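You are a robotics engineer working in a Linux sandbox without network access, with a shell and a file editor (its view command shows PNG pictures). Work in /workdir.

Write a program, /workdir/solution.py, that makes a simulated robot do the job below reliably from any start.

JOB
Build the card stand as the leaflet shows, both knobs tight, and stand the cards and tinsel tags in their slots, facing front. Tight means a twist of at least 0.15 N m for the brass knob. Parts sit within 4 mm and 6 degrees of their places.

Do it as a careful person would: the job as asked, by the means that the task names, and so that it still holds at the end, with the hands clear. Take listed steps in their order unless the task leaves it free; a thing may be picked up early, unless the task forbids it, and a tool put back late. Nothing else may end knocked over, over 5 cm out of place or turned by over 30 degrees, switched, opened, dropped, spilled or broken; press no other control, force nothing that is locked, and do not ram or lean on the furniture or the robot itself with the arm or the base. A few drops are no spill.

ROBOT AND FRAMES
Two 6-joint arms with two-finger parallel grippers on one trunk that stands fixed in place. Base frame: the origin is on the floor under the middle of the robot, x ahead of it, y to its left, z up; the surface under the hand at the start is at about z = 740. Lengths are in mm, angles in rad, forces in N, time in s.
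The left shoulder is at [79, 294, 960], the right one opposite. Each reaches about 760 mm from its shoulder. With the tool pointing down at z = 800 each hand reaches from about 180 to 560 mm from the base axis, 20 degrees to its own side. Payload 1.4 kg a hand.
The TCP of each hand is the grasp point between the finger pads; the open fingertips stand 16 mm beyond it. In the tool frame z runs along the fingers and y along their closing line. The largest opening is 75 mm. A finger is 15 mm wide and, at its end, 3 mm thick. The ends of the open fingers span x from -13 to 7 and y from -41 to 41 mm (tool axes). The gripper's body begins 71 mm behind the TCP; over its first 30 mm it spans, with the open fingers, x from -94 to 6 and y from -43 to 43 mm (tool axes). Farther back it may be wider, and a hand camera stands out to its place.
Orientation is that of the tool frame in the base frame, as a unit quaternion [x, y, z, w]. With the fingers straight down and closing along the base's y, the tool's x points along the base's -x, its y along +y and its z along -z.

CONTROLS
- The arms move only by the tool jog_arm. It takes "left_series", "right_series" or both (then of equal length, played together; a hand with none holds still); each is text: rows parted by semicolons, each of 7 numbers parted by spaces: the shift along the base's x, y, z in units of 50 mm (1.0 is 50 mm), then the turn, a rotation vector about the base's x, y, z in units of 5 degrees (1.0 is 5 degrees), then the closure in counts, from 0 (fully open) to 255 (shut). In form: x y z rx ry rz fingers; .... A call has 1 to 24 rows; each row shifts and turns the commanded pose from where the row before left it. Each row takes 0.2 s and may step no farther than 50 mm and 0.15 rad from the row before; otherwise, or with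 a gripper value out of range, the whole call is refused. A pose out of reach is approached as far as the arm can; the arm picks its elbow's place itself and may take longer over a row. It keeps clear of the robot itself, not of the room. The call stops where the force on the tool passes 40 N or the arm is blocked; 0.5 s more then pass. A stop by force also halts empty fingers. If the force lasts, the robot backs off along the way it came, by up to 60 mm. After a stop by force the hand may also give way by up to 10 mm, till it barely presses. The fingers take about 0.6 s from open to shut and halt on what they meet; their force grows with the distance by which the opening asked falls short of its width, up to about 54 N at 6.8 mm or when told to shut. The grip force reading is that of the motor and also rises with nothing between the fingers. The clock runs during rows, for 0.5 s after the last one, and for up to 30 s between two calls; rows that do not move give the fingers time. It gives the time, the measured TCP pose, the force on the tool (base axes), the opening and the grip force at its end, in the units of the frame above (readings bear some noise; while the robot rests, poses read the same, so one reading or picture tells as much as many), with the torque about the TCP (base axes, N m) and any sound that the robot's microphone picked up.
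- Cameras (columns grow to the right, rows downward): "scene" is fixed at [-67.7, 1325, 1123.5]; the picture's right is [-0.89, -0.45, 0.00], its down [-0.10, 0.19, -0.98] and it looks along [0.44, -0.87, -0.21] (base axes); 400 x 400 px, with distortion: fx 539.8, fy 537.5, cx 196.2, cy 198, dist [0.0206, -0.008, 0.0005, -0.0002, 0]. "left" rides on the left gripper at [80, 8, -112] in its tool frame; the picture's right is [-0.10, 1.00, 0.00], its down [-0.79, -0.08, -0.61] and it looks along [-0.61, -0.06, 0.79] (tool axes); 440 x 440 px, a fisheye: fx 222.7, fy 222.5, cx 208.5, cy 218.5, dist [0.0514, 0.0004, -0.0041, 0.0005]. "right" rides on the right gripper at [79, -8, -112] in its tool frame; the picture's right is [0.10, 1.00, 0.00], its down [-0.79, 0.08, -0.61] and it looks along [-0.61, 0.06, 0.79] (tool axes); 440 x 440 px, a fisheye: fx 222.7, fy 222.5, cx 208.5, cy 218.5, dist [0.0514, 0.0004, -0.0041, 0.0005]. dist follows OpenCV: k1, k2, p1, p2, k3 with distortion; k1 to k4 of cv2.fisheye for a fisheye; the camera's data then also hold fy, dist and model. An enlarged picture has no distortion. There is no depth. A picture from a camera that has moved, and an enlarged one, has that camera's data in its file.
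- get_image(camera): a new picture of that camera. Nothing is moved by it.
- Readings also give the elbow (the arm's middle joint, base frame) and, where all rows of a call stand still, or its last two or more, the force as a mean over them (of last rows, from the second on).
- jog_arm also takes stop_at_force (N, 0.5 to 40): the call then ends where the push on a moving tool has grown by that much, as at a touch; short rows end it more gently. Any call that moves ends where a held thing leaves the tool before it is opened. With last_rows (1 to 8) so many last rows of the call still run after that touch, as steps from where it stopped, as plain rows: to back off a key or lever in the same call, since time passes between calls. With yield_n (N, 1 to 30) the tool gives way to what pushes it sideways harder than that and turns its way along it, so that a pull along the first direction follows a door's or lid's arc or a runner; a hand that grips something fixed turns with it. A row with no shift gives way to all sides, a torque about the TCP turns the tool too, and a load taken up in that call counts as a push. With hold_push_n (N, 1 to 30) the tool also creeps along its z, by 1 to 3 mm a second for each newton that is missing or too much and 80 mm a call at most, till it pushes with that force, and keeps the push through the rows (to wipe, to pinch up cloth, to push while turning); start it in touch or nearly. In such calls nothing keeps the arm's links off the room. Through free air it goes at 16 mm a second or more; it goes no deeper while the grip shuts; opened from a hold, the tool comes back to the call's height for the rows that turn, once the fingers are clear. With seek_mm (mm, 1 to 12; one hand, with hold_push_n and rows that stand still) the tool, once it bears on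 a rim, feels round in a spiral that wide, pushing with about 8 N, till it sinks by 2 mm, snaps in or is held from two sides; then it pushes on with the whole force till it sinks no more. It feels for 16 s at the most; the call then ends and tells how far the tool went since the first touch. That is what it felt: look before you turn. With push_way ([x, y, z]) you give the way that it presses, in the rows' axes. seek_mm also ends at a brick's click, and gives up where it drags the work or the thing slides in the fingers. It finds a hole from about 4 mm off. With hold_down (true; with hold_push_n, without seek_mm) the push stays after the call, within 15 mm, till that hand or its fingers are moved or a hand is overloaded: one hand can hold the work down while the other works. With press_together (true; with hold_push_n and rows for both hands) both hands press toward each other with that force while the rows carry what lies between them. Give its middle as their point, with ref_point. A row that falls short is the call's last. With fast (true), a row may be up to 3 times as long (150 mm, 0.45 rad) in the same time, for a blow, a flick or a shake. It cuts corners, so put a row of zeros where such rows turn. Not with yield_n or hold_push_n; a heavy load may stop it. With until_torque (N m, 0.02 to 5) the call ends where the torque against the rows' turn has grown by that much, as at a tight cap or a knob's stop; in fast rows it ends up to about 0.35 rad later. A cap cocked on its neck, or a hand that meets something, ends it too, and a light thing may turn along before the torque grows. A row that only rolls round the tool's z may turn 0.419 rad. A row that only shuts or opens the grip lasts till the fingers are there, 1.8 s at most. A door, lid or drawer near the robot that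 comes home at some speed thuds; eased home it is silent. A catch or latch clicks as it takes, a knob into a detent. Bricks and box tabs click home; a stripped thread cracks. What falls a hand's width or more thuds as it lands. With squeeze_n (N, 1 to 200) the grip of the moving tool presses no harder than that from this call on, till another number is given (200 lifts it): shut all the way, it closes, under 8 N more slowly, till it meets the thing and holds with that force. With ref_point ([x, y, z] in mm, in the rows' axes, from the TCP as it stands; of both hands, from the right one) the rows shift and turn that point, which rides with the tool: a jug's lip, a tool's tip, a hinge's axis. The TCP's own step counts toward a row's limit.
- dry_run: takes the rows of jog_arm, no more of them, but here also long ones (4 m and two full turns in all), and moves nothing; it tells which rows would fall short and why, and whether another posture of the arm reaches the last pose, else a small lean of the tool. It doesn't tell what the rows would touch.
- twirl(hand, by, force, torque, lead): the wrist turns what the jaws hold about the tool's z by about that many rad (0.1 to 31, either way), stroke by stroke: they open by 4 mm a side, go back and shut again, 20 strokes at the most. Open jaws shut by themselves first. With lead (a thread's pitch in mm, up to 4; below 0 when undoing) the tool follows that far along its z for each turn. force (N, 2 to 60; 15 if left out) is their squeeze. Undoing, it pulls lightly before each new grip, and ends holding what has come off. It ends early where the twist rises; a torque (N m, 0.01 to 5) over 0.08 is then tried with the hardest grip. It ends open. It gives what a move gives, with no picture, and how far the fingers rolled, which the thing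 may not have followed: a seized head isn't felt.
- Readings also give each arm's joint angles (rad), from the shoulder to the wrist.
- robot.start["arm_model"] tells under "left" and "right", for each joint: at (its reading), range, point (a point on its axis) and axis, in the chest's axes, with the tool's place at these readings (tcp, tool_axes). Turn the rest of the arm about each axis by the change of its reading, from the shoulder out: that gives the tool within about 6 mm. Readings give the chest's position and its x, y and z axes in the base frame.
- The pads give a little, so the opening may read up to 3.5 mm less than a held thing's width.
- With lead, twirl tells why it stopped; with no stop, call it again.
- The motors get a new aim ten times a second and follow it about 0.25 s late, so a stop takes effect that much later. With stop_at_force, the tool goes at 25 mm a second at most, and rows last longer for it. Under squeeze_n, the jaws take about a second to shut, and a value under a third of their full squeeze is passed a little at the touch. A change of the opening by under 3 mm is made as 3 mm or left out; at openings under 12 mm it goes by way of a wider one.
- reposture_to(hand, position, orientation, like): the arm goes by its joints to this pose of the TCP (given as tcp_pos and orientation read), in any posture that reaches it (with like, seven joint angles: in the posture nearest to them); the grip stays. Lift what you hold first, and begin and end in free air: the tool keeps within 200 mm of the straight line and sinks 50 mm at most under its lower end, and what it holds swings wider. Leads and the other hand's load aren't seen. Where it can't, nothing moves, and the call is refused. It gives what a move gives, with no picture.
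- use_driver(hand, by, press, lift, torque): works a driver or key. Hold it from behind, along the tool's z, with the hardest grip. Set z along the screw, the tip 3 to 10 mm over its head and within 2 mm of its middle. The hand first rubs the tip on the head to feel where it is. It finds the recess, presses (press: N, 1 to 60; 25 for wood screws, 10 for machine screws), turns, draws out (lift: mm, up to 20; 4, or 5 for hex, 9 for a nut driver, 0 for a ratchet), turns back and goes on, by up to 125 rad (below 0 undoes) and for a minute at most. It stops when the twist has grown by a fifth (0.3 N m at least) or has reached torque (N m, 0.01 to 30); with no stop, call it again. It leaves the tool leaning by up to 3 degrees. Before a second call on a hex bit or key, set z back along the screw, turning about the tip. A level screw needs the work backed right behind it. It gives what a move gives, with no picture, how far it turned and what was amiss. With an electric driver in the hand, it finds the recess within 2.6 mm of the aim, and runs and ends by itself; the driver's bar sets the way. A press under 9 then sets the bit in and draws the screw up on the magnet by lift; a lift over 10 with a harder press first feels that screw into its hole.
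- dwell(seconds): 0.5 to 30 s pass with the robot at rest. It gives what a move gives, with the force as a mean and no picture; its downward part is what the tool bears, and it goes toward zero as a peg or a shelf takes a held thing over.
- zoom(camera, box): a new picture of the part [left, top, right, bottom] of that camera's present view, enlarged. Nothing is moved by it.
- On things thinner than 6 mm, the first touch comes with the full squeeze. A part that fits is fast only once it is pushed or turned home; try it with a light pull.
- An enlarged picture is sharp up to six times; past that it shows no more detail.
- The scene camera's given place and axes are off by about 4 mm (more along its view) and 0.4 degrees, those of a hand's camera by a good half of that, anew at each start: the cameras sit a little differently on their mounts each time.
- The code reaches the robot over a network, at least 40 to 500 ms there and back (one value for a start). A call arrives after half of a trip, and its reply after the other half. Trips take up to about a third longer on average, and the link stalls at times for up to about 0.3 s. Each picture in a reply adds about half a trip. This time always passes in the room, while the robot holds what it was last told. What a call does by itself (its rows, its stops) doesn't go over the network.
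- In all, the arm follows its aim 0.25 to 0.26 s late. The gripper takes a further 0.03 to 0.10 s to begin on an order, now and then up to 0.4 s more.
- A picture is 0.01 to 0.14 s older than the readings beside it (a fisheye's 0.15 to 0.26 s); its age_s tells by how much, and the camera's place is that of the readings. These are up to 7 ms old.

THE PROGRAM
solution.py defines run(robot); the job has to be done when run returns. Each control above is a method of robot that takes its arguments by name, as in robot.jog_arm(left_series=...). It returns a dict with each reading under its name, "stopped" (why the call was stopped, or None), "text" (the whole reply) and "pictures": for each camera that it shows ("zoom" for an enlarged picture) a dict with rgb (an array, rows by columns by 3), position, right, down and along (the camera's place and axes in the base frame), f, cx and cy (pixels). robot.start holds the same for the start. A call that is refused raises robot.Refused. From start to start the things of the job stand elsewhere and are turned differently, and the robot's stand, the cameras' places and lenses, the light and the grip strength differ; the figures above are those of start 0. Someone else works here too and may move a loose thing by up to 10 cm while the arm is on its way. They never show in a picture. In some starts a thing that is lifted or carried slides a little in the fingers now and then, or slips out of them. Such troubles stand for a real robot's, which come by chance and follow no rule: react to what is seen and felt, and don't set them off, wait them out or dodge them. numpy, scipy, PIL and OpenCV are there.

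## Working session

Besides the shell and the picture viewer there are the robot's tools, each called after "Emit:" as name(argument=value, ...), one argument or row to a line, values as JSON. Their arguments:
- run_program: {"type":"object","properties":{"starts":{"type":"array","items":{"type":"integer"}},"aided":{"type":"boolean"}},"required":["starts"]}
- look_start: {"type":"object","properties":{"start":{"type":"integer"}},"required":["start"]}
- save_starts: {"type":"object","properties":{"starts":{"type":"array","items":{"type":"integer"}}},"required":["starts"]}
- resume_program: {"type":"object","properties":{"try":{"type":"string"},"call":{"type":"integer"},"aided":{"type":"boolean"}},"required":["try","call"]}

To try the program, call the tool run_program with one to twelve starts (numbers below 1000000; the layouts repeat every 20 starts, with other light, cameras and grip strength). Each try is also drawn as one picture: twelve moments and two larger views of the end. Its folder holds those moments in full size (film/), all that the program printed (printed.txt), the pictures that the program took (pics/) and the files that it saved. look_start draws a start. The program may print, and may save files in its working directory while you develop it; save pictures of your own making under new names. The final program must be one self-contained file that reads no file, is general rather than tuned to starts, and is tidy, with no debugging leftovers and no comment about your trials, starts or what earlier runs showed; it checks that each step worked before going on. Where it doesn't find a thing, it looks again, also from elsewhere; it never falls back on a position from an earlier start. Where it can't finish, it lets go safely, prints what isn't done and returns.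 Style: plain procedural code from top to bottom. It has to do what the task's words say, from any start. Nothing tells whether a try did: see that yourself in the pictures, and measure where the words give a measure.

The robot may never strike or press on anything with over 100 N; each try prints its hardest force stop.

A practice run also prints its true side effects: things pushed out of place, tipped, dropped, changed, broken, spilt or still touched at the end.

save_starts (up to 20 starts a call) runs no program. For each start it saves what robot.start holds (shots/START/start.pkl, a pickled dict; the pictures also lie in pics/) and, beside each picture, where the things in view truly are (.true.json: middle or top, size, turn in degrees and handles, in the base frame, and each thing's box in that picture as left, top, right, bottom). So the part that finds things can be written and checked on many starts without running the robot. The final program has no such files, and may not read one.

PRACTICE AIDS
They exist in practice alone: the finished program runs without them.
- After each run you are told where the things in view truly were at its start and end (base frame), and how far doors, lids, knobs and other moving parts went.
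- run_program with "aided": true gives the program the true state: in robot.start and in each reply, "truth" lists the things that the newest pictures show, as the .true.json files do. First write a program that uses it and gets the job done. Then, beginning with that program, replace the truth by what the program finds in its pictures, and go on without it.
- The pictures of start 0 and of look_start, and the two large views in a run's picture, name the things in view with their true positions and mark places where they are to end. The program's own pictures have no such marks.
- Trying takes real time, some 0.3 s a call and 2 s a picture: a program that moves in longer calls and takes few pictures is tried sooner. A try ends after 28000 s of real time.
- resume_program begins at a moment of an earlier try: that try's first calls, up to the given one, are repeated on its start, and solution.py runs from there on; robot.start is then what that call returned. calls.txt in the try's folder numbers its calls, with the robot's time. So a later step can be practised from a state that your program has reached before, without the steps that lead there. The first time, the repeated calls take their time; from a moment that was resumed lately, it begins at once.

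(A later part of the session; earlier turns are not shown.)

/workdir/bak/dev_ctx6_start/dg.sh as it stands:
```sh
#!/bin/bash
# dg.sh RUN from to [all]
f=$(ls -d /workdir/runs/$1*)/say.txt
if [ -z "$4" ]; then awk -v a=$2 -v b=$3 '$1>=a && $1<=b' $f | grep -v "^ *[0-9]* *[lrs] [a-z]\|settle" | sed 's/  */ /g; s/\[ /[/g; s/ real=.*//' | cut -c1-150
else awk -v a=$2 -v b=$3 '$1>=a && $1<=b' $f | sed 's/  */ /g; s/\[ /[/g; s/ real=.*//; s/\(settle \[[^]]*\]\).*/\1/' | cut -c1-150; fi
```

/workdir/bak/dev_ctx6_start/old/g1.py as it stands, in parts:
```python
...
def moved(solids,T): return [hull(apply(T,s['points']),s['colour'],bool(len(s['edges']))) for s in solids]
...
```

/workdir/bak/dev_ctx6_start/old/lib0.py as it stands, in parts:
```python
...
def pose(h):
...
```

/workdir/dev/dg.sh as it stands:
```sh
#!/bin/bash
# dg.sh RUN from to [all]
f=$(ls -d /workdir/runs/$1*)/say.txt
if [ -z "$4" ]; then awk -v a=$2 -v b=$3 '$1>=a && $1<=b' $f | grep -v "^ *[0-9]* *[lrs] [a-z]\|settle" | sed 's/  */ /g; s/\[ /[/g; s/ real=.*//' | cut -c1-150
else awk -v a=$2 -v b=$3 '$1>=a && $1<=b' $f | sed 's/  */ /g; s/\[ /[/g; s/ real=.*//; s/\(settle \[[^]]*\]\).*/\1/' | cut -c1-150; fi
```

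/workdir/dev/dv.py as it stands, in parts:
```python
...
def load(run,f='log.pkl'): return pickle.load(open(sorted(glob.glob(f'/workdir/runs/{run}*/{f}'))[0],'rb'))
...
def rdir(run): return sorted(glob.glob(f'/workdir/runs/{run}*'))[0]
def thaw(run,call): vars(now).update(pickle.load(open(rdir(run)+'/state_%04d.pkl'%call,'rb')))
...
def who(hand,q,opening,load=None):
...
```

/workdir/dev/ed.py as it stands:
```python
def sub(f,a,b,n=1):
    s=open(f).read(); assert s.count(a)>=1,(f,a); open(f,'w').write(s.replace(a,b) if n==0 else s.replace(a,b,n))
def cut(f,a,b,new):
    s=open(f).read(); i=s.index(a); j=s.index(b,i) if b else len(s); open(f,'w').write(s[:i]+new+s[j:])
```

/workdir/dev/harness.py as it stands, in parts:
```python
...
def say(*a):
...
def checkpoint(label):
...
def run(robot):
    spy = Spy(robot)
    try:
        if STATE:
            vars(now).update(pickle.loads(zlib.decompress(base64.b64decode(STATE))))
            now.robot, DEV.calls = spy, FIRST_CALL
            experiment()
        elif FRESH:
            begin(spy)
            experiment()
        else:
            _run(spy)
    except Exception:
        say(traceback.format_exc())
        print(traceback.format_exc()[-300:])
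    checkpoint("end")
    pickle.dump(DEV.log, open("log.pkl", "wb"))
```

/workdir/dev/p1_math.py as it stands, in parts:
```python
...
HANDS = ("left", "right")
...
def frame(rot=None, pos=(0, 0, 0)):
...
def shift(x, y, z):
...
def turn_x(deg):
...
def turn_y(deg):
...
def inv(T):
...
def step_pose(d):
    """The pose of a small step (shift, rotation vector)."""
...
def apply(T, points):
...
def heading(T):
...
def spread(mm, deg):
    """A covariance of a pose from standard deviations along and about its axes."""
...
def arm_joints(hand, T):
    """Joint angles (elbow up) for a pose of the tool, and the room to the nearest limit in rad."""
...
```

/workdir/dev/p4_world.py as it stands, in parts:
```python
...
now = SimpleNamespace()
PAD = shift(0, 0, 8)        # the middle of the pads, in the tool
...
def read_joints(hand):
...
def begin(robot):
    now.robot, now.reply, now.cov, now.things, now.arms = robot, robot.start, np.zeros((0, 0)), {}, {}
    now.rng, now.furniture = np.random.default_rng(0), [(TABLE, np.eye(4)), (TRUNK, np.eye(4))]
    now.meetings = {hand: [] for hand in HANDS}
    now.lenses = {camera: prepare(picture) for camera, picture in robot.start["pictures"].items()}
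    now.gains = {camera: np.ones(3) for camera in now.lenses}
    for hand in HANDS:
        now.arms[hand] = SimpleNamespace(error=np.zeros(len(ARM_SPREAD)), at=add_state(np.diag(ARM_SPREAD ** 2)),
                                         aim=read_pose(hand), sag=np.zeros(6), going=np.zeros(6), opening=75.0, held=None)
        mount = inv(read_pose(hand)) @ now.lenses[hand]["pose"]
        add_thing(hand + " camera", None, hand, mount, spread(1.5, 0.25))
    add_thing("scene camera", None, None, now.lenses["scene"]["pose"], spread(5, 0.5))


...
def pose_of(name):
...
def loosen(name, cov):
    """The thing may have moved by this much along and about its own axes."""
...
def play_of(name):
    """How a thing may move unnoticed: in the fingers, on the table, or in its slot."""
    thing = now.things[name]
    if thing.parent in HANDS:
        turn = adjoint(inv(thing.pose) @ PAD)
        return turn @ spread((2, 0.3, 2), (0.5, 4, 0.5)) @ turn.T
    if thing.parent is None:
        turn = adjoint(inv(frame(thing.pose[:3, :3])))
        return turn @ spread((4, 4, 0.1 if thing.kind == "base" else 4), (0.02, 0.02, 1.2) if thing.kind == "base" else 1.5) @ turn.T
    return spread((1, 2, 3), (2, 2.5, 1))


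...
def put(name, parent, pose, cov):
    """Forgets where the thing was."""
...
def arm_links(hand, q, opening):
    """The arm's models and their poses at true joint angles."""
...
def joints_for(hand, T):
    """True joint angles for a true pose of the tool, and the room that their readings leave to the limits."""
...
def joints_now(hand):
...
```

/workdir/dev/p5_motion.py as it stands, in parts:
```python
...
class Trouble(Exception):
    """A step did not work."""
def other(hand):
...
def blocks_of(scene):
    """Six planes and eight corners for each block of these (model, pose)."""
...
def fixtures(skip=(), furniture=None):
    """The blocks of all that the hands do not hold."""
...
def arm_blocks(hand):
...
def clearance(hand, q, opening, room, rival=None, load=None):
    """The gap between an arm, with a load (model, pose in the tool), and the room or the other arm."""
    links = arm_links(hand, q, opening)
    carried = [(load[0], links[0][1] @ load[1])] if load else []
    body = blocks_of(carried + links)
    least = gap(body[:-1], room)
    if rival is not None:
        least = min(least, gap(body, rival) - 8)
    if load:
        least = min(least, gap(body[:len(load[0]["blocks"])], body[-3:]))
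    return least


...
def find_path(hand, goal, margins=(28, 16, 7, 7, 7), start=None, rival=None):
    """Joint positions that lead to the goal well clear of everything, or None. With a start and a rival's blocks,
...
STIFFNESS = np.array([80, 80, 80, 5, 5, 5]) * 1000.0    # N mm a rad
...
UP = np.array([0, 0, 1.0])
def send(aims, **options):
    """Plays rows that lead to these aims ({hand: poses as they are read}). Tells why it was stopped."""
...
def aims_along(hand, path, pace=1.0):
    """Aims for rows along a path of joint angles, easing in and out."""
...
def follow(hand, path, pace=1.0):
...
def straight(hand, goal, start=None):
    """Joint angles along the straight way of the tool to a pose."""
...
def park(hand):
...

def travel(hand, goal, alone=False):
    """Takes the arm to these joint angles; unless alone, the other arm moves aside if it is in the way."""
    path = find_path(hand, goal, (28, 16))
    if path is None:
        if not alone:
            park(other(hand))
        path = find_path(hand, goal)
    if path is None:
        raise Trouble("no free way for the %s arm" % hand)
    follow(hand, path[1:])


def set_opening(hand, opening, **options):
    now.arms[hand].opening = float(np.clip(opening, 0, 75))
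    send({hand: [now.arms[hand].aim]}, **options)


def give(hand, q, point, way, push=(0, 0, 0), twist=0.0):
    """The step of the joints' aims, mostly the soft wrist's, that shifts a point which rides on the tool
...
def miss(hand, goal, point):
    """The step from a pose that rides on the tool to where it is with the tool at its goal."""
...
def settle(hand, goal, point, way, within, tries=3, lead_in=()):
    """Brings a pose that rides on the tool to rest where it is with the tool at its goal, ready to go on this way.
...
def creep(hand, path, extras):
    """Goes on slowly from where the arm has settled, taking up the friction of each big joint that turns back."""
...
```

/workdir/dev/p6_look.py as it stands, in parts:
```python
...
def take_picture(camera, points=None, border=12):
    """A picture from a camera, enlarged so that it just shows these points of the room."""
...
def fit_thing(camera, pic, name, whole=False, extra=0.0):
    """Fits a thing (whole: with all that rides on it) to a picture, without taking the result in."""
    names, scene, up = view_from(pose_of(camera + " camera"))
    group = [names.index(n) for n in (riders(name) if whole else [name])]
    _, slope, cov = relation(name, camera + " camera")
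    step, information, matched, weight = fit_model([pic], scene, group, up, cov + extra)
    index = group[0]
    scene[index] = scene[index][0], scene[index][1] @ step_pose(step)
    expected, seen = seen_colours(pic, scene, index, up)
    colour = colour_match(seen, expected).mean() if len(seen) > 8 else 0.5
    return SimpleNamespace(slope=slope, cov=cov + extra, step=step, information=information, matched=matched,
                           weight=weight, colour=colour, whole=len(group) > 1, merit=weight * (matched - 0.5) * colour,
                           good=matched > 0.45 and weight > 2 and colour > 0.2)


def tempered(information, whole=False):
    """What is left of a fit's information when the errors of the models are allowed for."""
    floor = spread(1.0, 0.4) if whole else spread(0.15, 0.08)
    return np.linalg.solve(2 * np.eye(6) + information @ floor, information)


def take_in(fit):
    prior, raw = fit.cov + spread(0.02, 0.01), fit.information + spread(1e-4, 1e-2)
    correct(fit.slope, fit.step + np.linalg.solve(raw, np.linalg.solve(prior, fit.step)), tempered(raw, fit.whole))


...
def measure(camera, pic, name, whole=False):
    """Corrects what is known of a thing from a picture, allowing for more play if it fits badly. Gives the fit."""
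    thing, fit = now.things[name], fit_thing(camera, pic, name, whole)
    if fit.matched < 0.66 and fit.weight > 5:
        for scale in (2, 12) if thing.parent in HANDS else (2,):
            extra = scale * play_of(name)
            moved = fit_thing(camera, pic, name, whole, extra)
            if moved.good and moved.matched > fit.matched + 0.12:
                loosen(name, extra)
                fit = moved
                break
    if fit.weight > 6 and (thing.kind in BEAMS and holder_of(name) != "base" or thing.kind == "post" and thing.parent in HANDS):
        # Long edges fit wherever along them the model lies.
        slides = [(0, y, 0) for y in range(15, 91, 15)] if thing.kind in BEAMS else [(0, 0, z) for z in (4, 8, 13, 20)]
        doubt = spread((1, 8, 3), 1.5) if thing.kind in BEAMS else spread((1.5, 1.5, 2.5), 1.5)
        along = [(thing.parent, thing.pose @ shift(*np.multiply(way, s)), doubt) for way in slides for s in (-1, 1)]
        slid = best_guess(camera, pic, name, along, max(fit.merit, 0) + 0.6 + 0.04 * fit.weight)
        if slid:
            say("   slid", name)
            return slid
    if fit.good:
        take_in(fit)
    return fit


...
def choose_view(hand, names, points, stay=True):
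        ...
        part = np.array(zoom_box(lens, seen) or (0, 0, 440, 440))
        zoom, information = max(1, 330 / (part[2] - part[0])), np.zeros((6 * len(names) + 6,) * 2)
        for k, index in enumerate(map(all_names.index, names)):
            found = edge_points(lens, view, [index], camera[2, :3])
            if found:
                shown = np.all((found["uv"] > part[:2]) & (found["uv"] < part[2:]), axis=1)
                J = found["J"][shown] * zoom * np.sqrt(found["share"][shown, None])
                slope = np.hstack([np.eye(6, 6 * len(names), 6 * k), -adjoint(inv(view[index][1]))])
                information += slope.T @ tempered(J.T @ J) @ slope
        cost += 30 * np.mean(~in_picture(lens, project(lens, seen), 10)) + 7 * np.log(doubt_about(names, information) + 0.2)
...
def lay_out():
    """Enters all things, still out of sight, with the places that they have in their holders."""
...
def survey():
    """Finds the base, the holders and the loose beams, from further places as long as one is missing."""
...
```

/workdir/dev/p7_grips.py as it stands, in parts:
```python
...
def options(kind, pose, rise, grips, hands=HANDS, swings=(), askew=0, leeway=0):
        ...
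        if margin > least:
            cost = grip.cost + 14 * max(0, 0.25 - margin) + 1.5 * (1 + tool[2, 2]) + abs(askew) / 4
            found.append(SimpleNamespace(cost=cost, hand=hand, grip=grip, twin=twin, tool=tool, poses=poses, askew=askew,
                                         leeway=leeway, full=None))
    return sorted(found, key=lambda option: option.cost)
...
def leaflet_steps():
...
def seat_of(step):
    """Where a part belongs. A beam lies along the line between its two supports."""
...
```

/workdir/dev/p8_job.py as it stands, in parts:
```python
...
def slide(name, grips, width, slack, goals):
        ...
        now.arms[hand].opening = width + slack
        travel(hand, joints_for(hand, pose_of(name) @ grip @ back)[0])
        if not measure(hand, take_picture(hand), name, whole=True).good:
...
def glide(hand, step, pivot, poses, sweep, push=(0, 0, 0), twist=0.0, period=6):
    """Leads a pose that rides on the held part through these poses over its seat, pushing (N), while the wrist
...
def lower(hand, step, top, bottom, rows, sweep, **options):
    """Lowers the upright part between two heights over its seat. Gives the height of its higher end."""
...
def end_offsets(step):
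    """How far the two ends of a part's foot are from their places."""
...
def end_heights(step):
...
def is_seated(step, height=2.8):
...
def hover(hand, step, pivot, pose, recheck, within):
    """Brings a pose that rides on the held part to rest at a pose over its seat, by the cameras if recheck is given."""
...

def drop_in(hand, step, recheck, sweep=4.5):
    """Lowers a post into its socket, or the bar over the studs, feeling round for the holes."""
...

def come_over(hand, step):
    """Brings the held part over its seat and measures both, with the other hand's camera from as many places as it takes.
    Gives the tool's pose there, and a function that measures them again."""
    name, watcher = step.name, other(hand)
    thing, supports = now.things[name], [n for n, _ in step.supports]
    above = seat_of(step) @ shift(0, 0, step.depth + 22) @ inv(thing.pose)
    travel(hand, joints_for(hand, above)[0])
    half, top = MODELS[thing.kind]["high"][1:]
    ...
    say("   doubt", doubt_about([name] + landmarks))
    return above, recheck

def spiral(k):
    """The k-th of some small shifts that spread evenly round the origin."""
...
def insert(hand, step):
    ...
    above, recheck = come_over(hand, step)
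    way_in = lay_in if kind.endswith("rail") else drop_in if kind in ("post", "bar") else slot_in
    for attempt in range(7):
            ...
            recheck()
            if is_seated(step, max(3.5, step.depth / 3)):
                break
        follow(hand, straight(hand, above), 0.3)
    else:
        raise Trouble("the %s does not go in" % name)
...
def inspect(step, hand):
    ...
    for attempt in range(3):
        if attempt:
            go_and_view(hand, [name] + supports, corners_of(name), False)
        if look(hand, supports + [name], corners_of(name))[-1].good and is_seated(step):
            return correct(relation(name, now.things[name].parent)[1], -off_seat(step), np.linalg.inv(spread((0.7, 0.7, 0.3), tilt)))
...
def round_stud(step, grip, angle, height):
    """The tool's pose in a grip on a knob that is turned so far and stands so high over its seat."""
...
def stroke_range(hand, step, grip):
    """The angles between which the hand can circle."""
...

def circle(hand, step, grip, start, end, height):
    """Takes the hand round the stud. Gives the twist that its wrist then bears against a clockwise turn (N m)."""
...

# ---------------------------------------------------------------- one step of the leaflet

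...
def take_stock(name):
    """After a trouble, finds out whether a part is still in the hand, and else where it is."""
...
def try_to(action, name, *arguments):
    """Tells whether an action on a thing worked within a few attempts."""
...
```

View /workdir/pics/a.png

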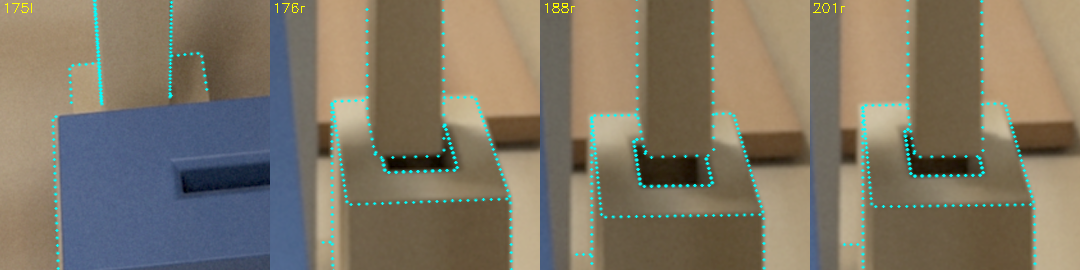

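```bash
cd /workdir/dev && python3 - <<'E'
from ed import *
sub('p4_world.py','spread((2, 0.3, 2), (0.5, 4, 0.5))','spread((2, 0.05, 2), (0.05, 4, 0.05))')
cut('p6_look.py','def tempered','def take_in','''def tempered(information, name, whole=False):
    """What is left of a fit's information when the errors of the models are allowed for.
    Pictures tell little of how a slim thing is turned about its own axis."""
    floor = spread(1.0, 0.4) if whole else spread(0.15, (0.08, 0.08, 30 if now.things[name].kind in ("post", "knob") else 0.08))
    return np.linalg.solve(2 * np.eye(6) + information @ floor, information)


''')
sub('p6_look.py','tempered(raw, fit.whole)','tempered(raw, fit.name, fit.whole)')
sub('p6_look.py','SimpleNamespace(slope=slope, cov=cov + extra,','SimpleNamespace(name=name, slope=slope, cov=cov + extra,')
sub('p6_look.py','tempered(J.T @ J)','tempered(J.T @ J, names[k])')
sub('p6_look.py','if moved.good and moved.matched > fit.matched + 0.12:','if moved.good and moved.matched > max(fit.matched + 0.12, 0.72 * fit.good):')
cut('p8_job.py','def drop_in','def come_over','''def stand_in(hand, step, recheck):
    """Dips one corner of a post into its socket, presses it into the socket's corner, and rights the post."""
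    rim, tool, room = step.depth, inv(now.things[step.name].pose), fixtures()

    def lean(way, part=1.0):
        return turn_x(-8 * part * way[1]) @ turn_y(8 * part * way[0])

    def room_for(way):
        q, margin = joints_for(hand, seat_of(step) @ shift(0, 0, rim) @ lean(way) @ tool)
        return min(50 * margin, clearance(hand, q, 14, room))

    def height():
        return (inv(seat_of(step)) @ pose_of(step.name) @ corner)[2, 3]

    def poses(start, end, count):
        return [shift(*way * out, z) @ lean(way, part) for out, z, part in np.linspace(start, end, count + 1)[1:]]

    way = max(np.array(list(product((-1, 1), (-1, 1)))), key=room_for)
    corner = shift(*7 * way, 0)
    hover(hand, step, corner, shift(*3.5 * way, rim + 3) @ lean(way), recheck, (1.2, 1.2, 2))
    for top, bottom in ((rim + 2, rim - 4.5), (rim - 4.5, rim - 7.5), (rim - 7.5, rim - 10.5)):
        glide(hand, step, corner, poses((3.5, top, 1), (3.5, bottom, 1), 7), (0, 0))
        touch = height()
        if touch > bottom + 1.8:
            break
    for push in (0.5, 0.9, 1.3):
        glide(hand, step, corner, poses((4, touch - 3, 1), (8.5, touch - 5, 1), 10), (2, 2), (*push * way, 0), period=4)
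        if height() < touch - 2:
            break
    if height() > touch - 2 or np.abs(end_offsets(step).mean(0)[:2]).max() > 4.5:
        return False
    glide(hand, step, corner, poses((8.5, touch - 5, 1), (7.5, touch - 13, 0), 12), (1.5, 1.5), (*0.3 * way, 0), period=4)
    return height() < touch - 8 and lower(hand, step, touch - 13, -1.5, 12, (1.5, 1.5), period=4) < 8


def thread_on(hand, step, recheck):
    """Lowers the bar over both studs. These sway too freely to be felt for."""
    rim = step.depth
    hover(hand, step, np.eye(4), shift(0, 0, rim + 3), recheck, (0.8, 0.8, 2))
    return (lower(hand, step, rim + 2, rim - 5, 8, (0, 0)) < rim - 2 and lower(hand, step, rim - 5, rim - 11, 10, (2, 2)) < rim - 8
            and lower(hand, step, rim - 11, -1.5, 14, (1.5, 1.5), period=4) < 8)


''')
sub('p8_job.py','''drop_in if kind in ("post", "bar") else slot_in''','''{"post": stand_in, "bar": thread_on}.get(kind, slot_in)''')
cut('p8_job.py','def circle','# ---------------------------------------------------------------- one step','''def circle(hand, step, grip, start, end, height, push=0.0):
    """Takes the hand round the stud, pressing down (N). Gives the twist that it then bears against a clockwise turn (N m)."""
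    parts = np.interp(np.linspace(0, 1, 3 + int(abs(end - start) / 8))[1:], (0, 0.1, 0.85, 1), (0, 0.06, 0.92, 1))
    path = [joints_for(hand, round_stud(step, grip, start + part * (end - start), height))[0] for part in parts]
    creep(hand, path, [give(hand, q, seat_of(step)[:3, 3] + 15 * UP, np.zeros(3), -push * UP) for q in path])
    strain = (arm_joints(hand, now.arms[hand].aim)[0] + now.arms[hand].sag - read_joints(hand)) * STIFFNESS / 1000
    T = inv(seat_of(step)) @ pose_of(hand) @ inv(grip)
    say("     circle %.0f" % end, T[:3, 3], "ang %.1f" % heading(T), "j6 %.2f" % strain[5], now.reply[hand + "_wrist_torque"][2], now.reply[hand + "_width"], now.reply["text"].split("sound")[-1][:60] if "sound" in now.reply["text"] else "")
    return now.reply[hand + "_wrist_torque"][2]


def knob_gap(camera, step):
    """How far the knob is seen to stand over the bar, which may be lifted with it."""
    pic = take_picture(camera, apply(seat_of(step), list(product((-25, 25), (-40, 40), (-25, 45)))))
    fits = [fit_thing(camera, pic, step.name, extra=spread((2, 2, 3), 2)), fit_thing(camera, pic, "bar", extra=spread((2, 2, 3), 0.8))]
    knob, bar = (pose_of(fit.name) @ step_pose(fit.step) for fit in fits)
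    say("     gap", (inv(bar) @ knob)[:3, 3] - (0, 0, 20), ["m%.2f w%.1f" % (fit.matched, fit.weight) for fit in fits], fits[1].step[:3])
    return (inv(bar) @ knob)[2, 3] - 20 if all(fit.good for fit in fits) else np.nan


def start_thread(hand, step):
    """Sets the held knob on its stud and turns it, till a light pull shows that the thread has caught."""
    name, rim = step.name, step.depth
    above, recheck = come_over(hand, step)
    for attempt in range(12):
        step.aside = spiral(attempt)
        hover(hand, step, np.eye(4), shift(0, 0, rim + 3), recheck if attempt % 2 == 0 else None, (0.6, 0.6, 2))
        lower(hand, step, rim + 2, rim - 3.5, 8, (0, 0))
        grip = inv(now.things[name].pose)
        last = stroke_range(hand, step, grip)[1]
        circle(hand, step, grip, 0, last, rim - 2, 2)
        knob_gap(other(hand), step)
        settle(hand, round_stud(step, grip, last, rim + 7), PAD, UP, (3, 3, 2), 2)
        loosen(name, play_of(name) / 8)
        if knob_gap(other(hand), step) < rim + 2:
            settle(hand, round_stud(step, grip, last, rim - 2), PAD, -UP, (3, 3, 2), 2)
            return grip, last
        follow(hand, straight(hand, shift(0, 0, 10) @ pose_of(hand)), 0.3)
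        circle(hand, step, grip, last, 0, rim + 17)
    raise Trouble("the %s does not catch the thread" % name)


def screw_on(hand, step):
    name = step.name
    grip, last = start_thread(hand, step)
    checkpoint("on stud")
    put(name, step.supports[0][0], step.supports[0][1] @ shift(0, 0, step.depth - 2), spread((1, 1, 1.5), 2))
    now.arms[hand].held, angle = None, last
    grip = shift(0, 0, 14.5) @ frame(grip[:3, :3]) @ inv(PAD)
    first, last = stroke_range(hand, step, grip)
    say("range", first, last, grip[:3, 2])
    for stroke in range(50):
        set_opening(hand, 42)
        circle(hand, step, grip, angle, first, 1)
        if stroke % 4 == 0:
            gap = knob_gap(other(hand), step)
            if gap < 12:
                now.things[name].pose[2, 3] = 190 + gap
        goal = round_stud(step, grip, first, 1)
        if np.linalg.norm(miss(hand, goal, PAD)[:3]) > 2.5:
            settle(hand, goal, PAD, -UP, (2, 2, 2), 2)
        set_opening(hand, 0, squeeze_n=15)
        angle, twist = last, circle(hand, step, grip, first, last, 1, 1.5)
        if twist > 0.2:
            break
    knob_gap(other(hand), step)
    set_opening(hand, 42)
    circle(hand, step, grip, last, 0, 1)
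    settle(hand, round_stud(step, grip, 0, 1), PAD, -UP, (2, 2, 2), 2)
    set_opening(hand, 0, squeeze_n=30)
    for angle in range(0, -30, -3):
        if circle(hand, step, grip, angle, angle - 3, 1, 1) > 0.4:
            break
    send({hand: aims_along(hand, [joints_now(hand)])[-1:]})
    set_opening(hand, 44, squeeze_n=200)
    follow(hand, straight(hand, pose_of(hand) @ shift(0, 0, -45)), 0.4)


''')
E
cat > x1.py <<'E'
_insert=insert
def insert(hand, step):
    if step.name=="post 0":
        above, recheck = come_over(hand, step); rng=np.random.default_rng(1)
        for k in range(8):
            step.aside=shift(*rng.normal(size=2)*1.2,0)
            down=stand_in(hand,step,recheck); say("TRIAL",k,step.aside[:2,3],down)
            follow(hand, straight(hand, shift(0,0,step.depth+15-end_heights(step).max())@pose_of(hand)), 0.3); loosen(step.name, play_of(step.name)/4)
    _insert(hand, step)

def experiment():
    lay_out(); survey()
    home = pose_of("rack"); y=pose_of("base")[1,3]
    assert try_to(draw_base, "base")
    steps=leaflet_steps()
    for st in steps[0 if y>60 else 5:10]:
        if not try_to(do_step, st.name, st): return
    if y<=60: return
    checkpoint("rack")
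    assert try_to(slide_rack, "rack", shift(min(0, 245 - home[0, 3]), 0, 0) @ home)
    for st in steps[10:]: try_to(do_step, st.name, st)
    try_to(slide_rack, "rack", home)
E
sed -i 's/print(traceback.format_exc()\[-300:\])/print(traceback.format_exc()[-120:])/' harness.py; python3 mk.py x1.py
```

```text
2188 lines
```

Emit:
run_program(
  starts=[2,5],
  aided=true,
)

```text
start 2: the program ran to its end; ended at 136 s after 72 calls; force stops 0; side effects: share post0 is still touched; picture: runs/026_start2/film.png
truly, at the start (base frame, mm): stand base middle [552.0, -75.0, 768.0], turned -93.0 degrees; stepped side middle [393.0, -438.0, 804.0], turned -90.0 degrees; stepped side middle [473.0, -438.0, 804.0], turned -90.0 degrees; red rail middle [520.0, 253.0, 770.0], turned 11.0 degrees; green rail middle [492.0, 442.0, 759.0], turned 159.0 degrees; blue rail middle [530.0, 202.0, 770.0], turned 11.0 degrees; post middle [357.0, 4.0, 753.0], turned 95.0 degrees; post middle [401.0, 8.0, 753.0], turned 95.0 degrees; top bar middle [510.0, 304.0, 767.0], turned 11.0 degrees; tinsel tag middle [414.0, -315.0, 795.0], turned -90.0 degrees; tinsel tag middle [456.0, -315.0, 795.0], turned -90.0 degrees; tinsel tag middle [542.0, -315.0, 795.0], turned -90.0 degrees; tinsel tag middle [628.0, -315.0, 795.0], turned -90.0 degrees; tinsel tag middle [370.0, -315.0, 795.0], turned -90.0 degrees; tinsel tag middle [500.0, -315.0, 795.0], turned -90.0 degrees; tinsel tag middle [585.0, -315.0, 795.0], turned -90.0 degrees
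truly, at the end (base frame, mm): stand base middle [462.0, -125.0, 768.0], turned -123.0 degrees; stepped side middle [392.0, -488.0, 804.0], turned -83.0 degrees; stepped side middle [471.0, -478.0, 804.0], turned -83.0 degrees; red rail middle [520.0, 253.0, 770.0], turned 11.0 degrees; green rail middle [492.0, 442.0, 759.0], turned 159.0 degrees; blue rail middle [530.0, 202.0, 770.0], turned 11.0 degrees; post middle [598.0, -42.0, 865.0], turned -33.0 degrees; post middle [358.0, 5.0, 753.0], turned 1.0 degrees; top bar middle [510.0, 304.0, 767.0], turned 11.0 degrees; tinsel tag middle [396.0, -364.0, 795.0], turned -83.0 degrees; tinsel tag middle [438.0, -359.0, 795.0], turned -83.0 degrees; tinsel tag middle [524.0, -348.0, 795.0], turned -83.0 degrees; tinsel tag middle [609.0, -337.0, 795.0], turned -83.0 degrees; tinsel tag middle [353.0, -369.0, 795.0], turned -83.0 degrees; tinsel tag middle [481.0, -354.0, 795.0], turned -83.0 degrees; tinsel tag middle [566.0, -342.0, 795.0], turned -83.0 degrees
post 0: the place for the post 0 is not seen
post 0: stopped in row 13 (left hand): the held thing left the tool; the commanded pose is now the measured one
post 0: the post 0 is not where it was
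post 0: a pose is out of reach

start 5: the program ran to its end; ended at 482 s after 197 calls; force stops 0; side effects: none; picture: runs/026_start5/film.png
truly, at the start (base frame, mm): stand base middle [424.0, 97.0, 768.0], turned -89.0 degrees; stepped side middle [232.0, -286.0, 804.0], turned -91.0 degrees; stepped side middle [312.0, -288.0, 804.0], turned -91.0 degrees; red rail middle [364.0, 405.0, 770.0], turned 2.0 degrees; green rail middle [360.0, 509.0, 770.0], turned 2.0 degrees; blue rail middle [366.0, 353.0, 770.0], turned 2.0 degrees; post middle [233.0, 131.0, 753.0], turned 84.0 degrees; post middle [277.0, 126.0, 753.0], turned 84.0 degrees; top bar middle [362.0, 457.0, 767.0], turned 2.0 degrees; tinsel tag middle [254.0, -164.0, 795.0], turned -91.0 degrees; tinsel tag middle [297.0, -164.0, 795.0], turned -91.0 degrees; tinsel tag middle [383.0, -166.0, 795.0], turned -91.0 degrees; tinsel tag middle [469.0, -167.0, 795.0], turned -91.0 degrees; tinsel tag middle [211.0, -163.0, 795.0], turned -91.0 degrees; tinsel tag middle [340.0, -165.0, 795.0], turned -91.0 degrees; tinsel tag middle [426.0, -166.0, 795.0], turned -91.0 degrees
truly, at the end (base frame, mm): stand base middle [424.0, 97.0, 768.0], turned -89.0 degrees; stepped side middle [404.0, 215.0, 806.0], turned 1.0 degrees; stepped side middle [409.0, -21.0, 806.0], turned 1.0 degrees; red rail middle [366.0, 96.0, 787.0], turned -89.0 degrees; green rail middle [406.0, 96.0, 825.0], turned -89.0 degrees; blue rail middle [446.0, 98.0, 863.0], turned -89.0 degrees; post middle [233.0, 131.0, 753.0], turned 84.0 degrees; post middle [277.0, 126.0, 753.0], turned 84.0 degrees; top bar middle [362.0, 457.0, 767.0], turned 2.0 degrees; tinsel tag middle [254.0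, -164.0, 795.0], turned -91.0 degrees; tinsel tag middle [297.0, -164.0, 795.0], turned -91.0 degrees; tinsel tag middle [383.0, -166.0, 795.0], turned -91.0 degrees; tinsel tag middle [469.0, -167.0, 795.0], turned -91.0 degrees; tinsel tag middle [211.0, -163.0, 795.0], turned -91.0 degrees; tinsel tag middle [340.0, -165.0, 795.0], turned -91.0 degrees; tinsel tag middle [426.0, -166.0, 795.0], turned -91.0 degrees
blue rail: stopped in row 4 (left hand): the held thing left the tool; the commanded pose is now the measured one
post 0: a pose is out of reach
post 0: a pose is out of reach
post 0: a pose is out of reach
post 0: a pose is out of reach
```

```bash
cd /workdir/dev && ./dg.sh 026_start2 30 64 all | grep -v settle | cut -c1-100 | head -44; ./dg.sh 026_start5 183 200 | cut -c1-100; python3 - <<'E'
from dv import *
L=load('026_start5')
for c,n,kw,r in L:
    if 'out of reach' in r['text']: print(c, r['text'][:330].replace('\n',' '), r['right_joint angles'], r['right_tcp_pos'],r['left_tcp_pos'], list(kw)); break
E
```

```text
 30 refind base
 32 r base m0.90 w61.7 c0.84 [0.6 -3.2 0.0 | 0.0 0.4 -0.3] 
 32 refind post tray
 34 r base m0.88 w55.1 c0.80 [0.1 3.7 0.7 | 0.1 -0.1 0.3] 
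 34 r post tray m0.43 w45.4 c0.73 [-0.3 -0.7 5.2 | -0.2 -1.0 -0.5] BAD
 34 == do_step post 0 t=56
 37 l post tray m0.78 w27.3 c0.60 [1.0 -0.1 0.1 | 0.0 0.1 -0.2] 
 37 l post 0 m0.88 w10.2 c0.72 [0.4 0.2 -0.0 | -0.1 -0.1 -0.2] 
 37 close_on left post 0 pad [0. 7. 110.] z [0. -1. -0.3]
 44 l base m0.82 w11.0 c0.50 [2.1 4.6 1.5 | 0.3 -0.1 0.2] 
 44 l post 0 m0.99 w 8.0 c0.74 [-1.3 2.9 -0.8 | -0.1 0.1 0.2] 
 45 r base m0.88 w36.9 c0.71 [-2.7 0.9 0.3 | 0.1 0.2 0.2] 
 45 r post 0 m0.97 w14.0 c0.58 [-1.1 2.6 -0.9 | 0.5 -0.6 0.1] 
 45 doubt 1.1569431628672822
 46 r base m0.83 w42.1 c0.65 [-0.4 -0.3 0.0 | 0.1 0.1 -0.1] 
 46 r post 0 m1.00 w 8.2 c0.52 [0.1 1.0 0.0 | 0.2 0.0 -0.4] 
 46 doubt 0.833904805733371
 47 r base m0.81 w42.2 c0.64 [-0.2 -0.3 0.0 | 0.1 0.1 -0.1] 
 47 r post 0 m1.00 w 8.2 c0.51 [0.0 0.2 -0.1 | -0.0 0.0 -0.5] 
 47 doubt 0.7604415632273696
 49 l base m0.44 w23.9 c0.57 [-0.6 -2.2 0.6 | -0.2 0.2 -0.0] BAD
 49 l post 0 m0.81 w 6.5 c0.57 [0.1 -0.7 0.1 | -0.2 0.0 0.0] 
 50 r base m0.73 w37.2 c0.60 [0.1 -0.0 0.3 | -0.0 -0.0 -0.0] 
 50 r post 0 m0.76 w 8.0 c0.52 [0.3 0.4 1.7 | -0.0 -0.3 -0.4] 
 51 glide [4.7 2.6 30.3 | -8.1 7.8 -0.9] [33.2 31.2] [0.7, 0.3, 2.6]
 52 glide [8.7 9.6 28.1 | -7.5 7.7 -0.0] [30.8 29. ] [-6.1, 0.2, 1.1]
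 53 glide [8.0 6.5 18.9 | -0.2 0.1 0.2] [18.9 18.9] [0.9, -0.6, 1.9]
 54 glide [0.5 -1.5 2.4 | -0.2 -0.2 0.2] [2.4 2.3] [-1.5, 1.7, 4.1]
 54 TRIAL 0 [0.4 1. ] True
 58 l base m0.05 w33.9 c0.71 [0.4 -0.3 0.4 | -0.0 -0.1 0.0] BAD
 58 l post 0 m0.41 w 6.4 c0.70 [0.7 0.6 -0.1 | 0.1 -0.3 -0.1] BAD
 59 r base m0.13 w41.2 c0.65 [-0.0 -0.0 0.0 | -0.0 0.0 -0.0] BAD
 59 r post 0 m0.56 w 7.9 c0.51 [10.3 0.0 1.2 | -0.0 -5.1 -0.2] 
 59 TROUBLE post 0 the place for the post 0 is not seen
 60 l post 0 m0.74 w 6.8 c0.53 [13.5 0.5 4.6 | 0.1 -7.7 -0.1] 
 60 refind base
 62 r base m0.56 w72.9 c0.80 [-0.6 18.5 0.7 | 0.3 0.3 2.9] 
 64 r base m0.68 w65.6 c0.83 [-1.7 0.3 0.4 | 0.1 0.2 -0.7] 
 64 == do_step post 0 t=116
 186 TROUBLE post 0 a pose is out of reach
 186 refind post 0
 187 == do_step post 0 t=460
 189 close_on right post 0 pad [0. 7. 110.] z [0. -1. -0.]
 195 TROUBLE post 0 a pose is out of reach
 195 refind post 0
 196 == do_step post 0 t=478
 197 TROUBLE post 0 a pose is out of reach
 197 == end t=482
176 time_s: 439.4 left_tcp_pos: [358.5, 227.3, 973.7] left_orientation: [0.279, 0.857, -0.167, 0.4] left_contact_force: [-1.3, 0.5, -0.3] left_wrist_torque: [-0.02, -0.02, 0.03] left_width: 42.2 left_grip_force: 0.0 left_joint angles: [0.014, -0.377, 0.0, 2.349, 0.405, 1.044, -0.401] left_elbow: [-16.9, 300.9, 1205.8] right_tcp_pos: [1.007, 0.864, 0.0, 1.051, 1.234, 1.112, -0.131] [230.0, 96.9, 880.0] [358.5, 227.3, 973.7] ['right_series']
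```

```bash
cd /workdir/dev && python3 - <<'E'
from dv import *
L=load('026_start5')
for i,(c,n,kw,r) in enumerate(L):
    if 'out of reach' in r['text']:
        k=r['text'].index('out of reach'); print(c, r['text'][k-60:k+160].replace('\n',' '), r['right_joint angles'], r['right_tcp_pos'], len(kw['right_series'].split(';')))
print([f[-8:-4] for f in sorted(glob.glob(rdir('026_start5')+'/state*'))][-6:])
thaw('026_start5',196)
for c,n,kw,r in L:
    if 'out of reach' in r['text']:
        now.reply=r; q=joints_now('right'); print(c,who('right',q,34)[:3], gap(arm_blocks('right'),arm_blocks('left')), pose_of('right')[:3,2])
E
```

```text
176 12, -0.131] right_elbow: [177.9, -112.8, 1131.0] right hand out of reach, approached as far as the arm can: row 10 (row 10: the arm would meet the other arm; short by 3.0 mm and 0.017 rad) right joints allow a turn about [1.007, 0.864, 0.0, 1.051, 1.234, 1.112, -0.131] [230.0, 96.9, 880.0] 15
183 529, -0.202] right_elbow: [149.9, -69.0, 1093.9] right hand out of reach, approached as far as the arm can: row 1 (row 1: the arm would meet the other arm; short by 9.0 mm and 0.0 rad) right joints allow a turn about the [1.199, 1.04, 0.0, 0.962, 1.133, 1.529, -0.202] [226.7, 122.1, 805.0] 13
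184 529, -0.202] right_elbow: [149.9, -69.0, 1093.9] right hand out of reach, approached as far as the arm can: row 1 (row 1: the arm would meet the other arm; short by 7.0 mm and 0.017 rad) right joints allow a turn about t [1.199, 1.04, 0.0, 0.962, 1.133, 1.529, -0.202] [226.7, 122.1, 805.0] 1
192 531, -0.204] right_elbow: [149.1, -70.0, 1096.1] right hand out of reach, approached as far as the arm can: row 1 (row 1: the arm would meet the other arm; short by 6.0 mm and 0.0 rad) right joints allow a turn about the [1.201, 1.03, 0.0, 0.97, 1.136, 1.531, -0.204] [225.5, 120.7, 807.9] 13
193 531, -0.204] right_elbow: [149.1, -70.0, 1096.1] right hand out of reach, approached as far as the arm can: row 1 (row 1: the arm would meet the other arm; short by 5.0 mm and 0.017 rad) right joints allow a turn about t [1.201, 1.031, 0.0, 0.97, 1.138, 1.531, -0.204] [225.1, 120.5, 807.1] 1
197 546, -0.222] right_elbow: [152.1, -66.0, 1088.2] right hand out of reach, approached as far as the arm can: row 4 (row 4: the arm would meet the other arm; short by 3.0 mm and 0.017 rad) right joints allow a turn about t [1.197, 1.065, 0.0, 0.915, 1.147, 1.546, -0.222] [233.4, 126.4, 804.4] 4
['0153', '0175', '0178', '0187', '0196', '0197']
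176 [(np.float64(42.1), 'hand7', 'trunk'), (np.float64(47.2), 'fore0', 'trunk'), (np.float64(49.2), 'hand8', 'trunk')] 43.69700140816303 [-0.36  0.2  -0.91]
183 [(np.float64(4.3), 'fore0', 'trunk'), (np.float64(22.7), 'hand0', 'trunk'), (np.float64(24.6), 'hand7', 'post 0')] 28.394070124712584 [-0.01 -0.   -1.  ]
184 [(np.float64(4.3), 'fore0', 'trunk'), (np.float64(22.7), 'hand0', 'trunk'), (np.float64(24.6), 'hand7', 'post 0')] 28.394070124712584 [-0.01 -0.   -1.  ]
192 [(np.float64(3.9), 'fore0', 'trunk'), (np.float64(21.6), 'hand0', 'trunk'), (np.float64(24.5), 'hand8', 'trunk')] 30.10490329124201 [-0.01 -0.   -1.  ]
193 [(np.float64(3.9), 'fore0', 'trunk'), (np.float64(21.4), 'hand0', 'trunk'), (np.float64(24.3), 'hand8', 'trunk')] 30.245992060186722 [-0.01 -0.01 -1.  ]
197 [(np.float64(4.9), 'fore0', 'trunk'), (np.float64(23.9), 'hand7', 'post 0'), (np.float64(24.5), 'hand4', 'post 0')] 24.628518826819516 [ 0.01 -0.   -1.  ]
```

```bash
cd /workdir/dev && cat > k6.py <<'E'
from dv import *
import collections
N=['h0','h1','h2','cam','f','f','f','f','f','f','wrist','fore0','fore1','upper']
free=collections.defaultdict(lambda:999)
for d in sorted(glob.glob('/workdir/runs/02[3-6]_*')):
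    run=d.split('/')[-1]; L=load(run); thaw(run,max(int(f[-8:-4]) for f in glob.glob(d+'/state*')))
    for c,n,kw,r in L:
        if n!='jog_arm': continue
        now.reply=r
        A,B=[blocks_of(arm_links(h,read_joints(h),r[h+'_width'])) for h in HANDS]
        if gap(A,B)>70: continue
        G=np.array([[gap(a[None],b[None]) for b in B] for a in A])
        o=np.dstack(np.unravel_index(np.argsort(G.ravel()),G.shape))[0]
        if 'other arm' in r['text']: print(run,c,[(N[i],N[j],round(G[i,j])) for i,j in o[:4]])
        else:
            for i,j in o[:30]: k=tuple(sorted((N[i],N[j]))); free[k]=min(free[k],round(G[i,j]))
print({'-'.join(k):v for k,v in sorted(free.items(),key=lambda kv:kv[1]) if v<50})
E
python3 k6.py
```

```text
026_start2 72 [('fore1', 'f', 40), ('fore1', 'f', 40), ('h0', 'h0', 41), ('h0', 'f', 43)]
026_start5 176 [('f', 'f', 40), ('f', 'h0', 43), ('h0', 'f', 43), ('h0', 'h0', 47)]
026_start5 183 [('f', 'h0', 28), ('f', 'h0', 35), ('f', 'f', 37), ('f', 'h0', 38)]
026_start5 184 [('f', 'h0', 28), ('f', 'h0', 35), ('f', 'f', 37), ('f', 'h0', 38)]
026_start5 192 [('f', 'h0', 29), ('f', 'h0', 36), ('f', 'f', 38), ('f', 'h0', 38)]
026_start5 193 [('f', 'h0', 29), ('f', 'h0', 37), ('f', 'f', 38), ('f', 'h0', 38)]
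026_start5 197 [('f', 'h0', 23), ('f', 'h0', 31), ('f', 'f', 33), ('f', 'h0', 35)]
{'f-f': 0, 'f-h0': 2, 'fore1-fore1': 11, 'cam-cam': 11, 'cam-h0': 13, 'cam-wrist': 13, 'cam-f': 14, 'h0-h0': 16, 'fore0-wrist': 20, 'f-wrist': 21, 'f-h1': 21, 'h0-wrist': 22, 'fore1-h0': 28, 'cam-h2': 29, 'f-fore1': 30, 'cam-h1': 30, 'h0-h2': 32, 'fore1-upper': 34, 'fore1-wrist': 35, 'f-h2': 36, 'h0-h1': 37, 'upper-wrist': 37, 'h2-wrist': 39, 'h1-wrist': 45, 'wrist-wrist': 47, 'fore0-fore1': 47}
```

```bash
cd /workdir/dev && cat > k6.py <<'E'
from dv import *
from scipy.spatial.distance import cdist
N=['h0','h1','h2','cam','f','f','f','f','f','f','wrist','fore0','fore1','upper']
W=np.random.default_rng(0).dirichlet(np.ones(8)*0.15,300)
for run,cs in (('026_start2',(72,)),('026_start5',(176,183,197))):
    L=load(run); thaw(run,cs[-1])
    for c,n,kw,r in L:
        if c not in cs: continue
        now.reply=r
        A,B=[[W@b[6:,:3] for b in blocks_of(arm_links(h,read_joints(h),r[h+'_width']))] for h in HANDS]
        G=np.array([[cdist(a,b).min() for b in B] for a in A]); o=np.dstack(np.unravel_index(np.argsort(G.ravel()),G.shape))[0]
        print(run,c,HANDS,r['left_tcp_pos'],r['right_tcp_pos'],[(N[i],N[j],round(G[i,j])) for i,j in o[:3]], r['text'][r['text'].index('hand out of')-6:][:10], pose_of('right')[:3,0], r['left_elbow'],r['right_elbow'])
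E
python3 k6.py; sed -n '/^def arm_chain/,/^def arm_pose/p' p1_math.py
```

```text
026_start2 72 ('left', 'right') [666.7, 8.1, 890.7] [510.7, -64.1, 855.2] [('fore1', 'f', 51), ('wrist', 'f', 51), ('fore1', 'f', 52)] right hand [-0.6  -0.25 -0.76] [286.1, 186.8, 1085.0] [192.9, -231.1, 1190.1]
026_start5 176 ('left', 'right') [358.5, 227.3, 973.7] [230.0, 96.9, 880.0] [('f', 'h0', 51), ('f', 'h0', 51), ('f', 'h0', 52)] right hand [-0.38 -0.92 -0.06] [-16.9, 300.9, 1205.8] [177.9, -112.8, 1131.0]
026_start5 183 ('left', 'right') [291.2, 265.2, 827.4] [226.7, 122.1, 805.0] [('f', 'f', 40), ('f', 'f', 40), ('f', 'h0', 41)] right hand [-0.11 -0.99  0.  ] [151.2, 331.8, 1213.0] [149.9, -69.0, 1093.9]
026_start5 197 ('left', 'right') [291.4, 266.6, 825.9] [233.4, 126.4, 804.4] [('f', 'f', 36), ('f', 'h0', 36), ('f', 'f', 37)] right hand [-0.09 -1.    0.  ] [151.2, 331.8, 1213.0] [152.1, -66.0, 1088.2]
def arm_chain(hand, q):
    """The tool's pose, and a point on each joint's axis and that axis."""
    s = SIDE[hand]
    steps = [((60, 300 * s, 960), (0, 0, -s), q[0]),
             ((SHOULDER_OUT, 0, 0), (0, 1, 0), q[1]),
             ((0, 0, UPPER_ARM), (0, 1, 0), q[2]),
             ((-FOREARM[1], 0, FOREARM[0]), (0, 1, 0), q[3]),
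             ((0, 0, WRIST_LINK), (-s, 0, 0), q[4] - np.pi / 2),
             ((0, 0, 0), (0, 0, -s), q[5])]
    R, p, points, axes = np.eye(3), np.zeros(3), [], []
    for offset, axis, angle in steps:
        p = p + R @ offset
        points.append(p)
        axes.append(R @ axis)
        R = R @ rot_of(np.multiply(axis, angle))
    return frame(R, p + R @ (TCP_ASIDE, 0, TCP_BACK)), np.array(points), np.array(axes)


def arm_pose(hand, q):
```

```bash
cd /workdir/dev && python3 - <<'E'
from ed import *
sub('p5_motion.py','least = min(least, gap(body, rival) - 8)','least = min(least, 0.55 * (gap(body, rival) - 8))')
cut('p5_motion.py','def travel','def set_opening','''def travel(hand, goal, alone=False):
    """Takes the arm to these joint angles; unless alone, the other arm moves aside if it is in the way."""
    cramped = not alone and gap(blocks_of(arm_links(hand, goal, 40)), arm_blocks(other(hand))) < 100
    path = None if cramped else find_path(hand, goal, (28, 16))
    if path is None:
        if not alone:
            park(other(hand))
        path = find_path(hand, goal)
    if path is None:
        raise Trouble("no free way for the %s arm" % hand)
    follow(hand, path[1:])


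''')
sub('p8_job.py','''        travel(hand, joints_for(hand, pose_of(name) @ grip @ back)[0])''','''        travel(hand, joints_for(hand, pose_of(name) @ grip @ back)[0], alone=len(grips) > 1 and hand == HANDS[1])''')
sub('p7_grips.py','+ abs(askew) / 4\n','+ abs(askew) / 4\n            cost += now.whim * now.rng.random()\n')
sub('p4_world.py','now.meetings = {hand: [] for hand in HANDS}','now.meetings, now.whim = {hand: [] for hand in HANDS}, 0.0')
sub('p8_job.py','''        try:
            if attempt:
                take_stock(name)''','''        now.whim = 2.5 * attempt      # a new attempt prefers other grips
        try:
            if attempt:
                now.meetings = {hand: [] for hand in HANDS}
                take_stock(name)''')
sub('p8_job.py','''    return height() < touch - 8 and lower(hand, step, touch - 13, -1.5, 12, (1.5, 1.5), period=4) < 8
''','''    if height() > touch - 8:
        return False
    if not getattr(now, "trial", 0): lower(hand, step, touch - 13, -1.5, 12, (1.5, 1.5), period=4)
    return True
''')
sub('p8_job.py','''            if is_seated(step, max(3.5, step.depth / 3)):
                break
        follow(hand, straight(hand, above), 0.3)
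    else:''','''            if is_seated(step, step.depth / 2):
                break
        lower(hand, step, end_heights(step).min(), step.depth + 12, 12, (2, 2), period=4)
    else:''')
sub('p8_job.py','''    above, recheck = come_over(hand, step)''','''    recheck = come_over(hand, step)''',0)
sub('p8_job.py','''    return above, recheck''','''    return recheck''')
sub('p8_job.py',"Gives the tool's pose there, and a function that measures them again.","Gives a function that measures them again.")
sub('p8_job.py','''    above = seat_of(step) @ shift(0, 0, step.depth + 22) @ inv(thing.pose)
    travel(hand, joints_for(hand, above)[0])''','''    travel(hand, joints_for(hand, seat_of(step) @ shift(0, 0, step.depth + 22) @ inv(thing.pose))[0])''')
cut('x1.py','        above, recheck','    _insert','''        recheck = come_over(hand, step); rng=np.random.default_rng(1); now.trial=1
        for k in range(7):
            step.aside=shift(*rng.normal(size=2)*1.2,0)
            down=stand_in(hand,step,recheck); say("TRIAL",k,step.aside[:2,3],down)
            lower(hand, step, end_heights(step).min(), step.depth + 12, 12, (2, 2), period=4); loosen(step.name, play_of(step.name)/4)
        now.trial=0
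''')
E
grep -n "^HANDS" p1_math.py; python3 mk.py x1.py
```

```text
13:HANDS = ("left", "right")
2195 lines
```

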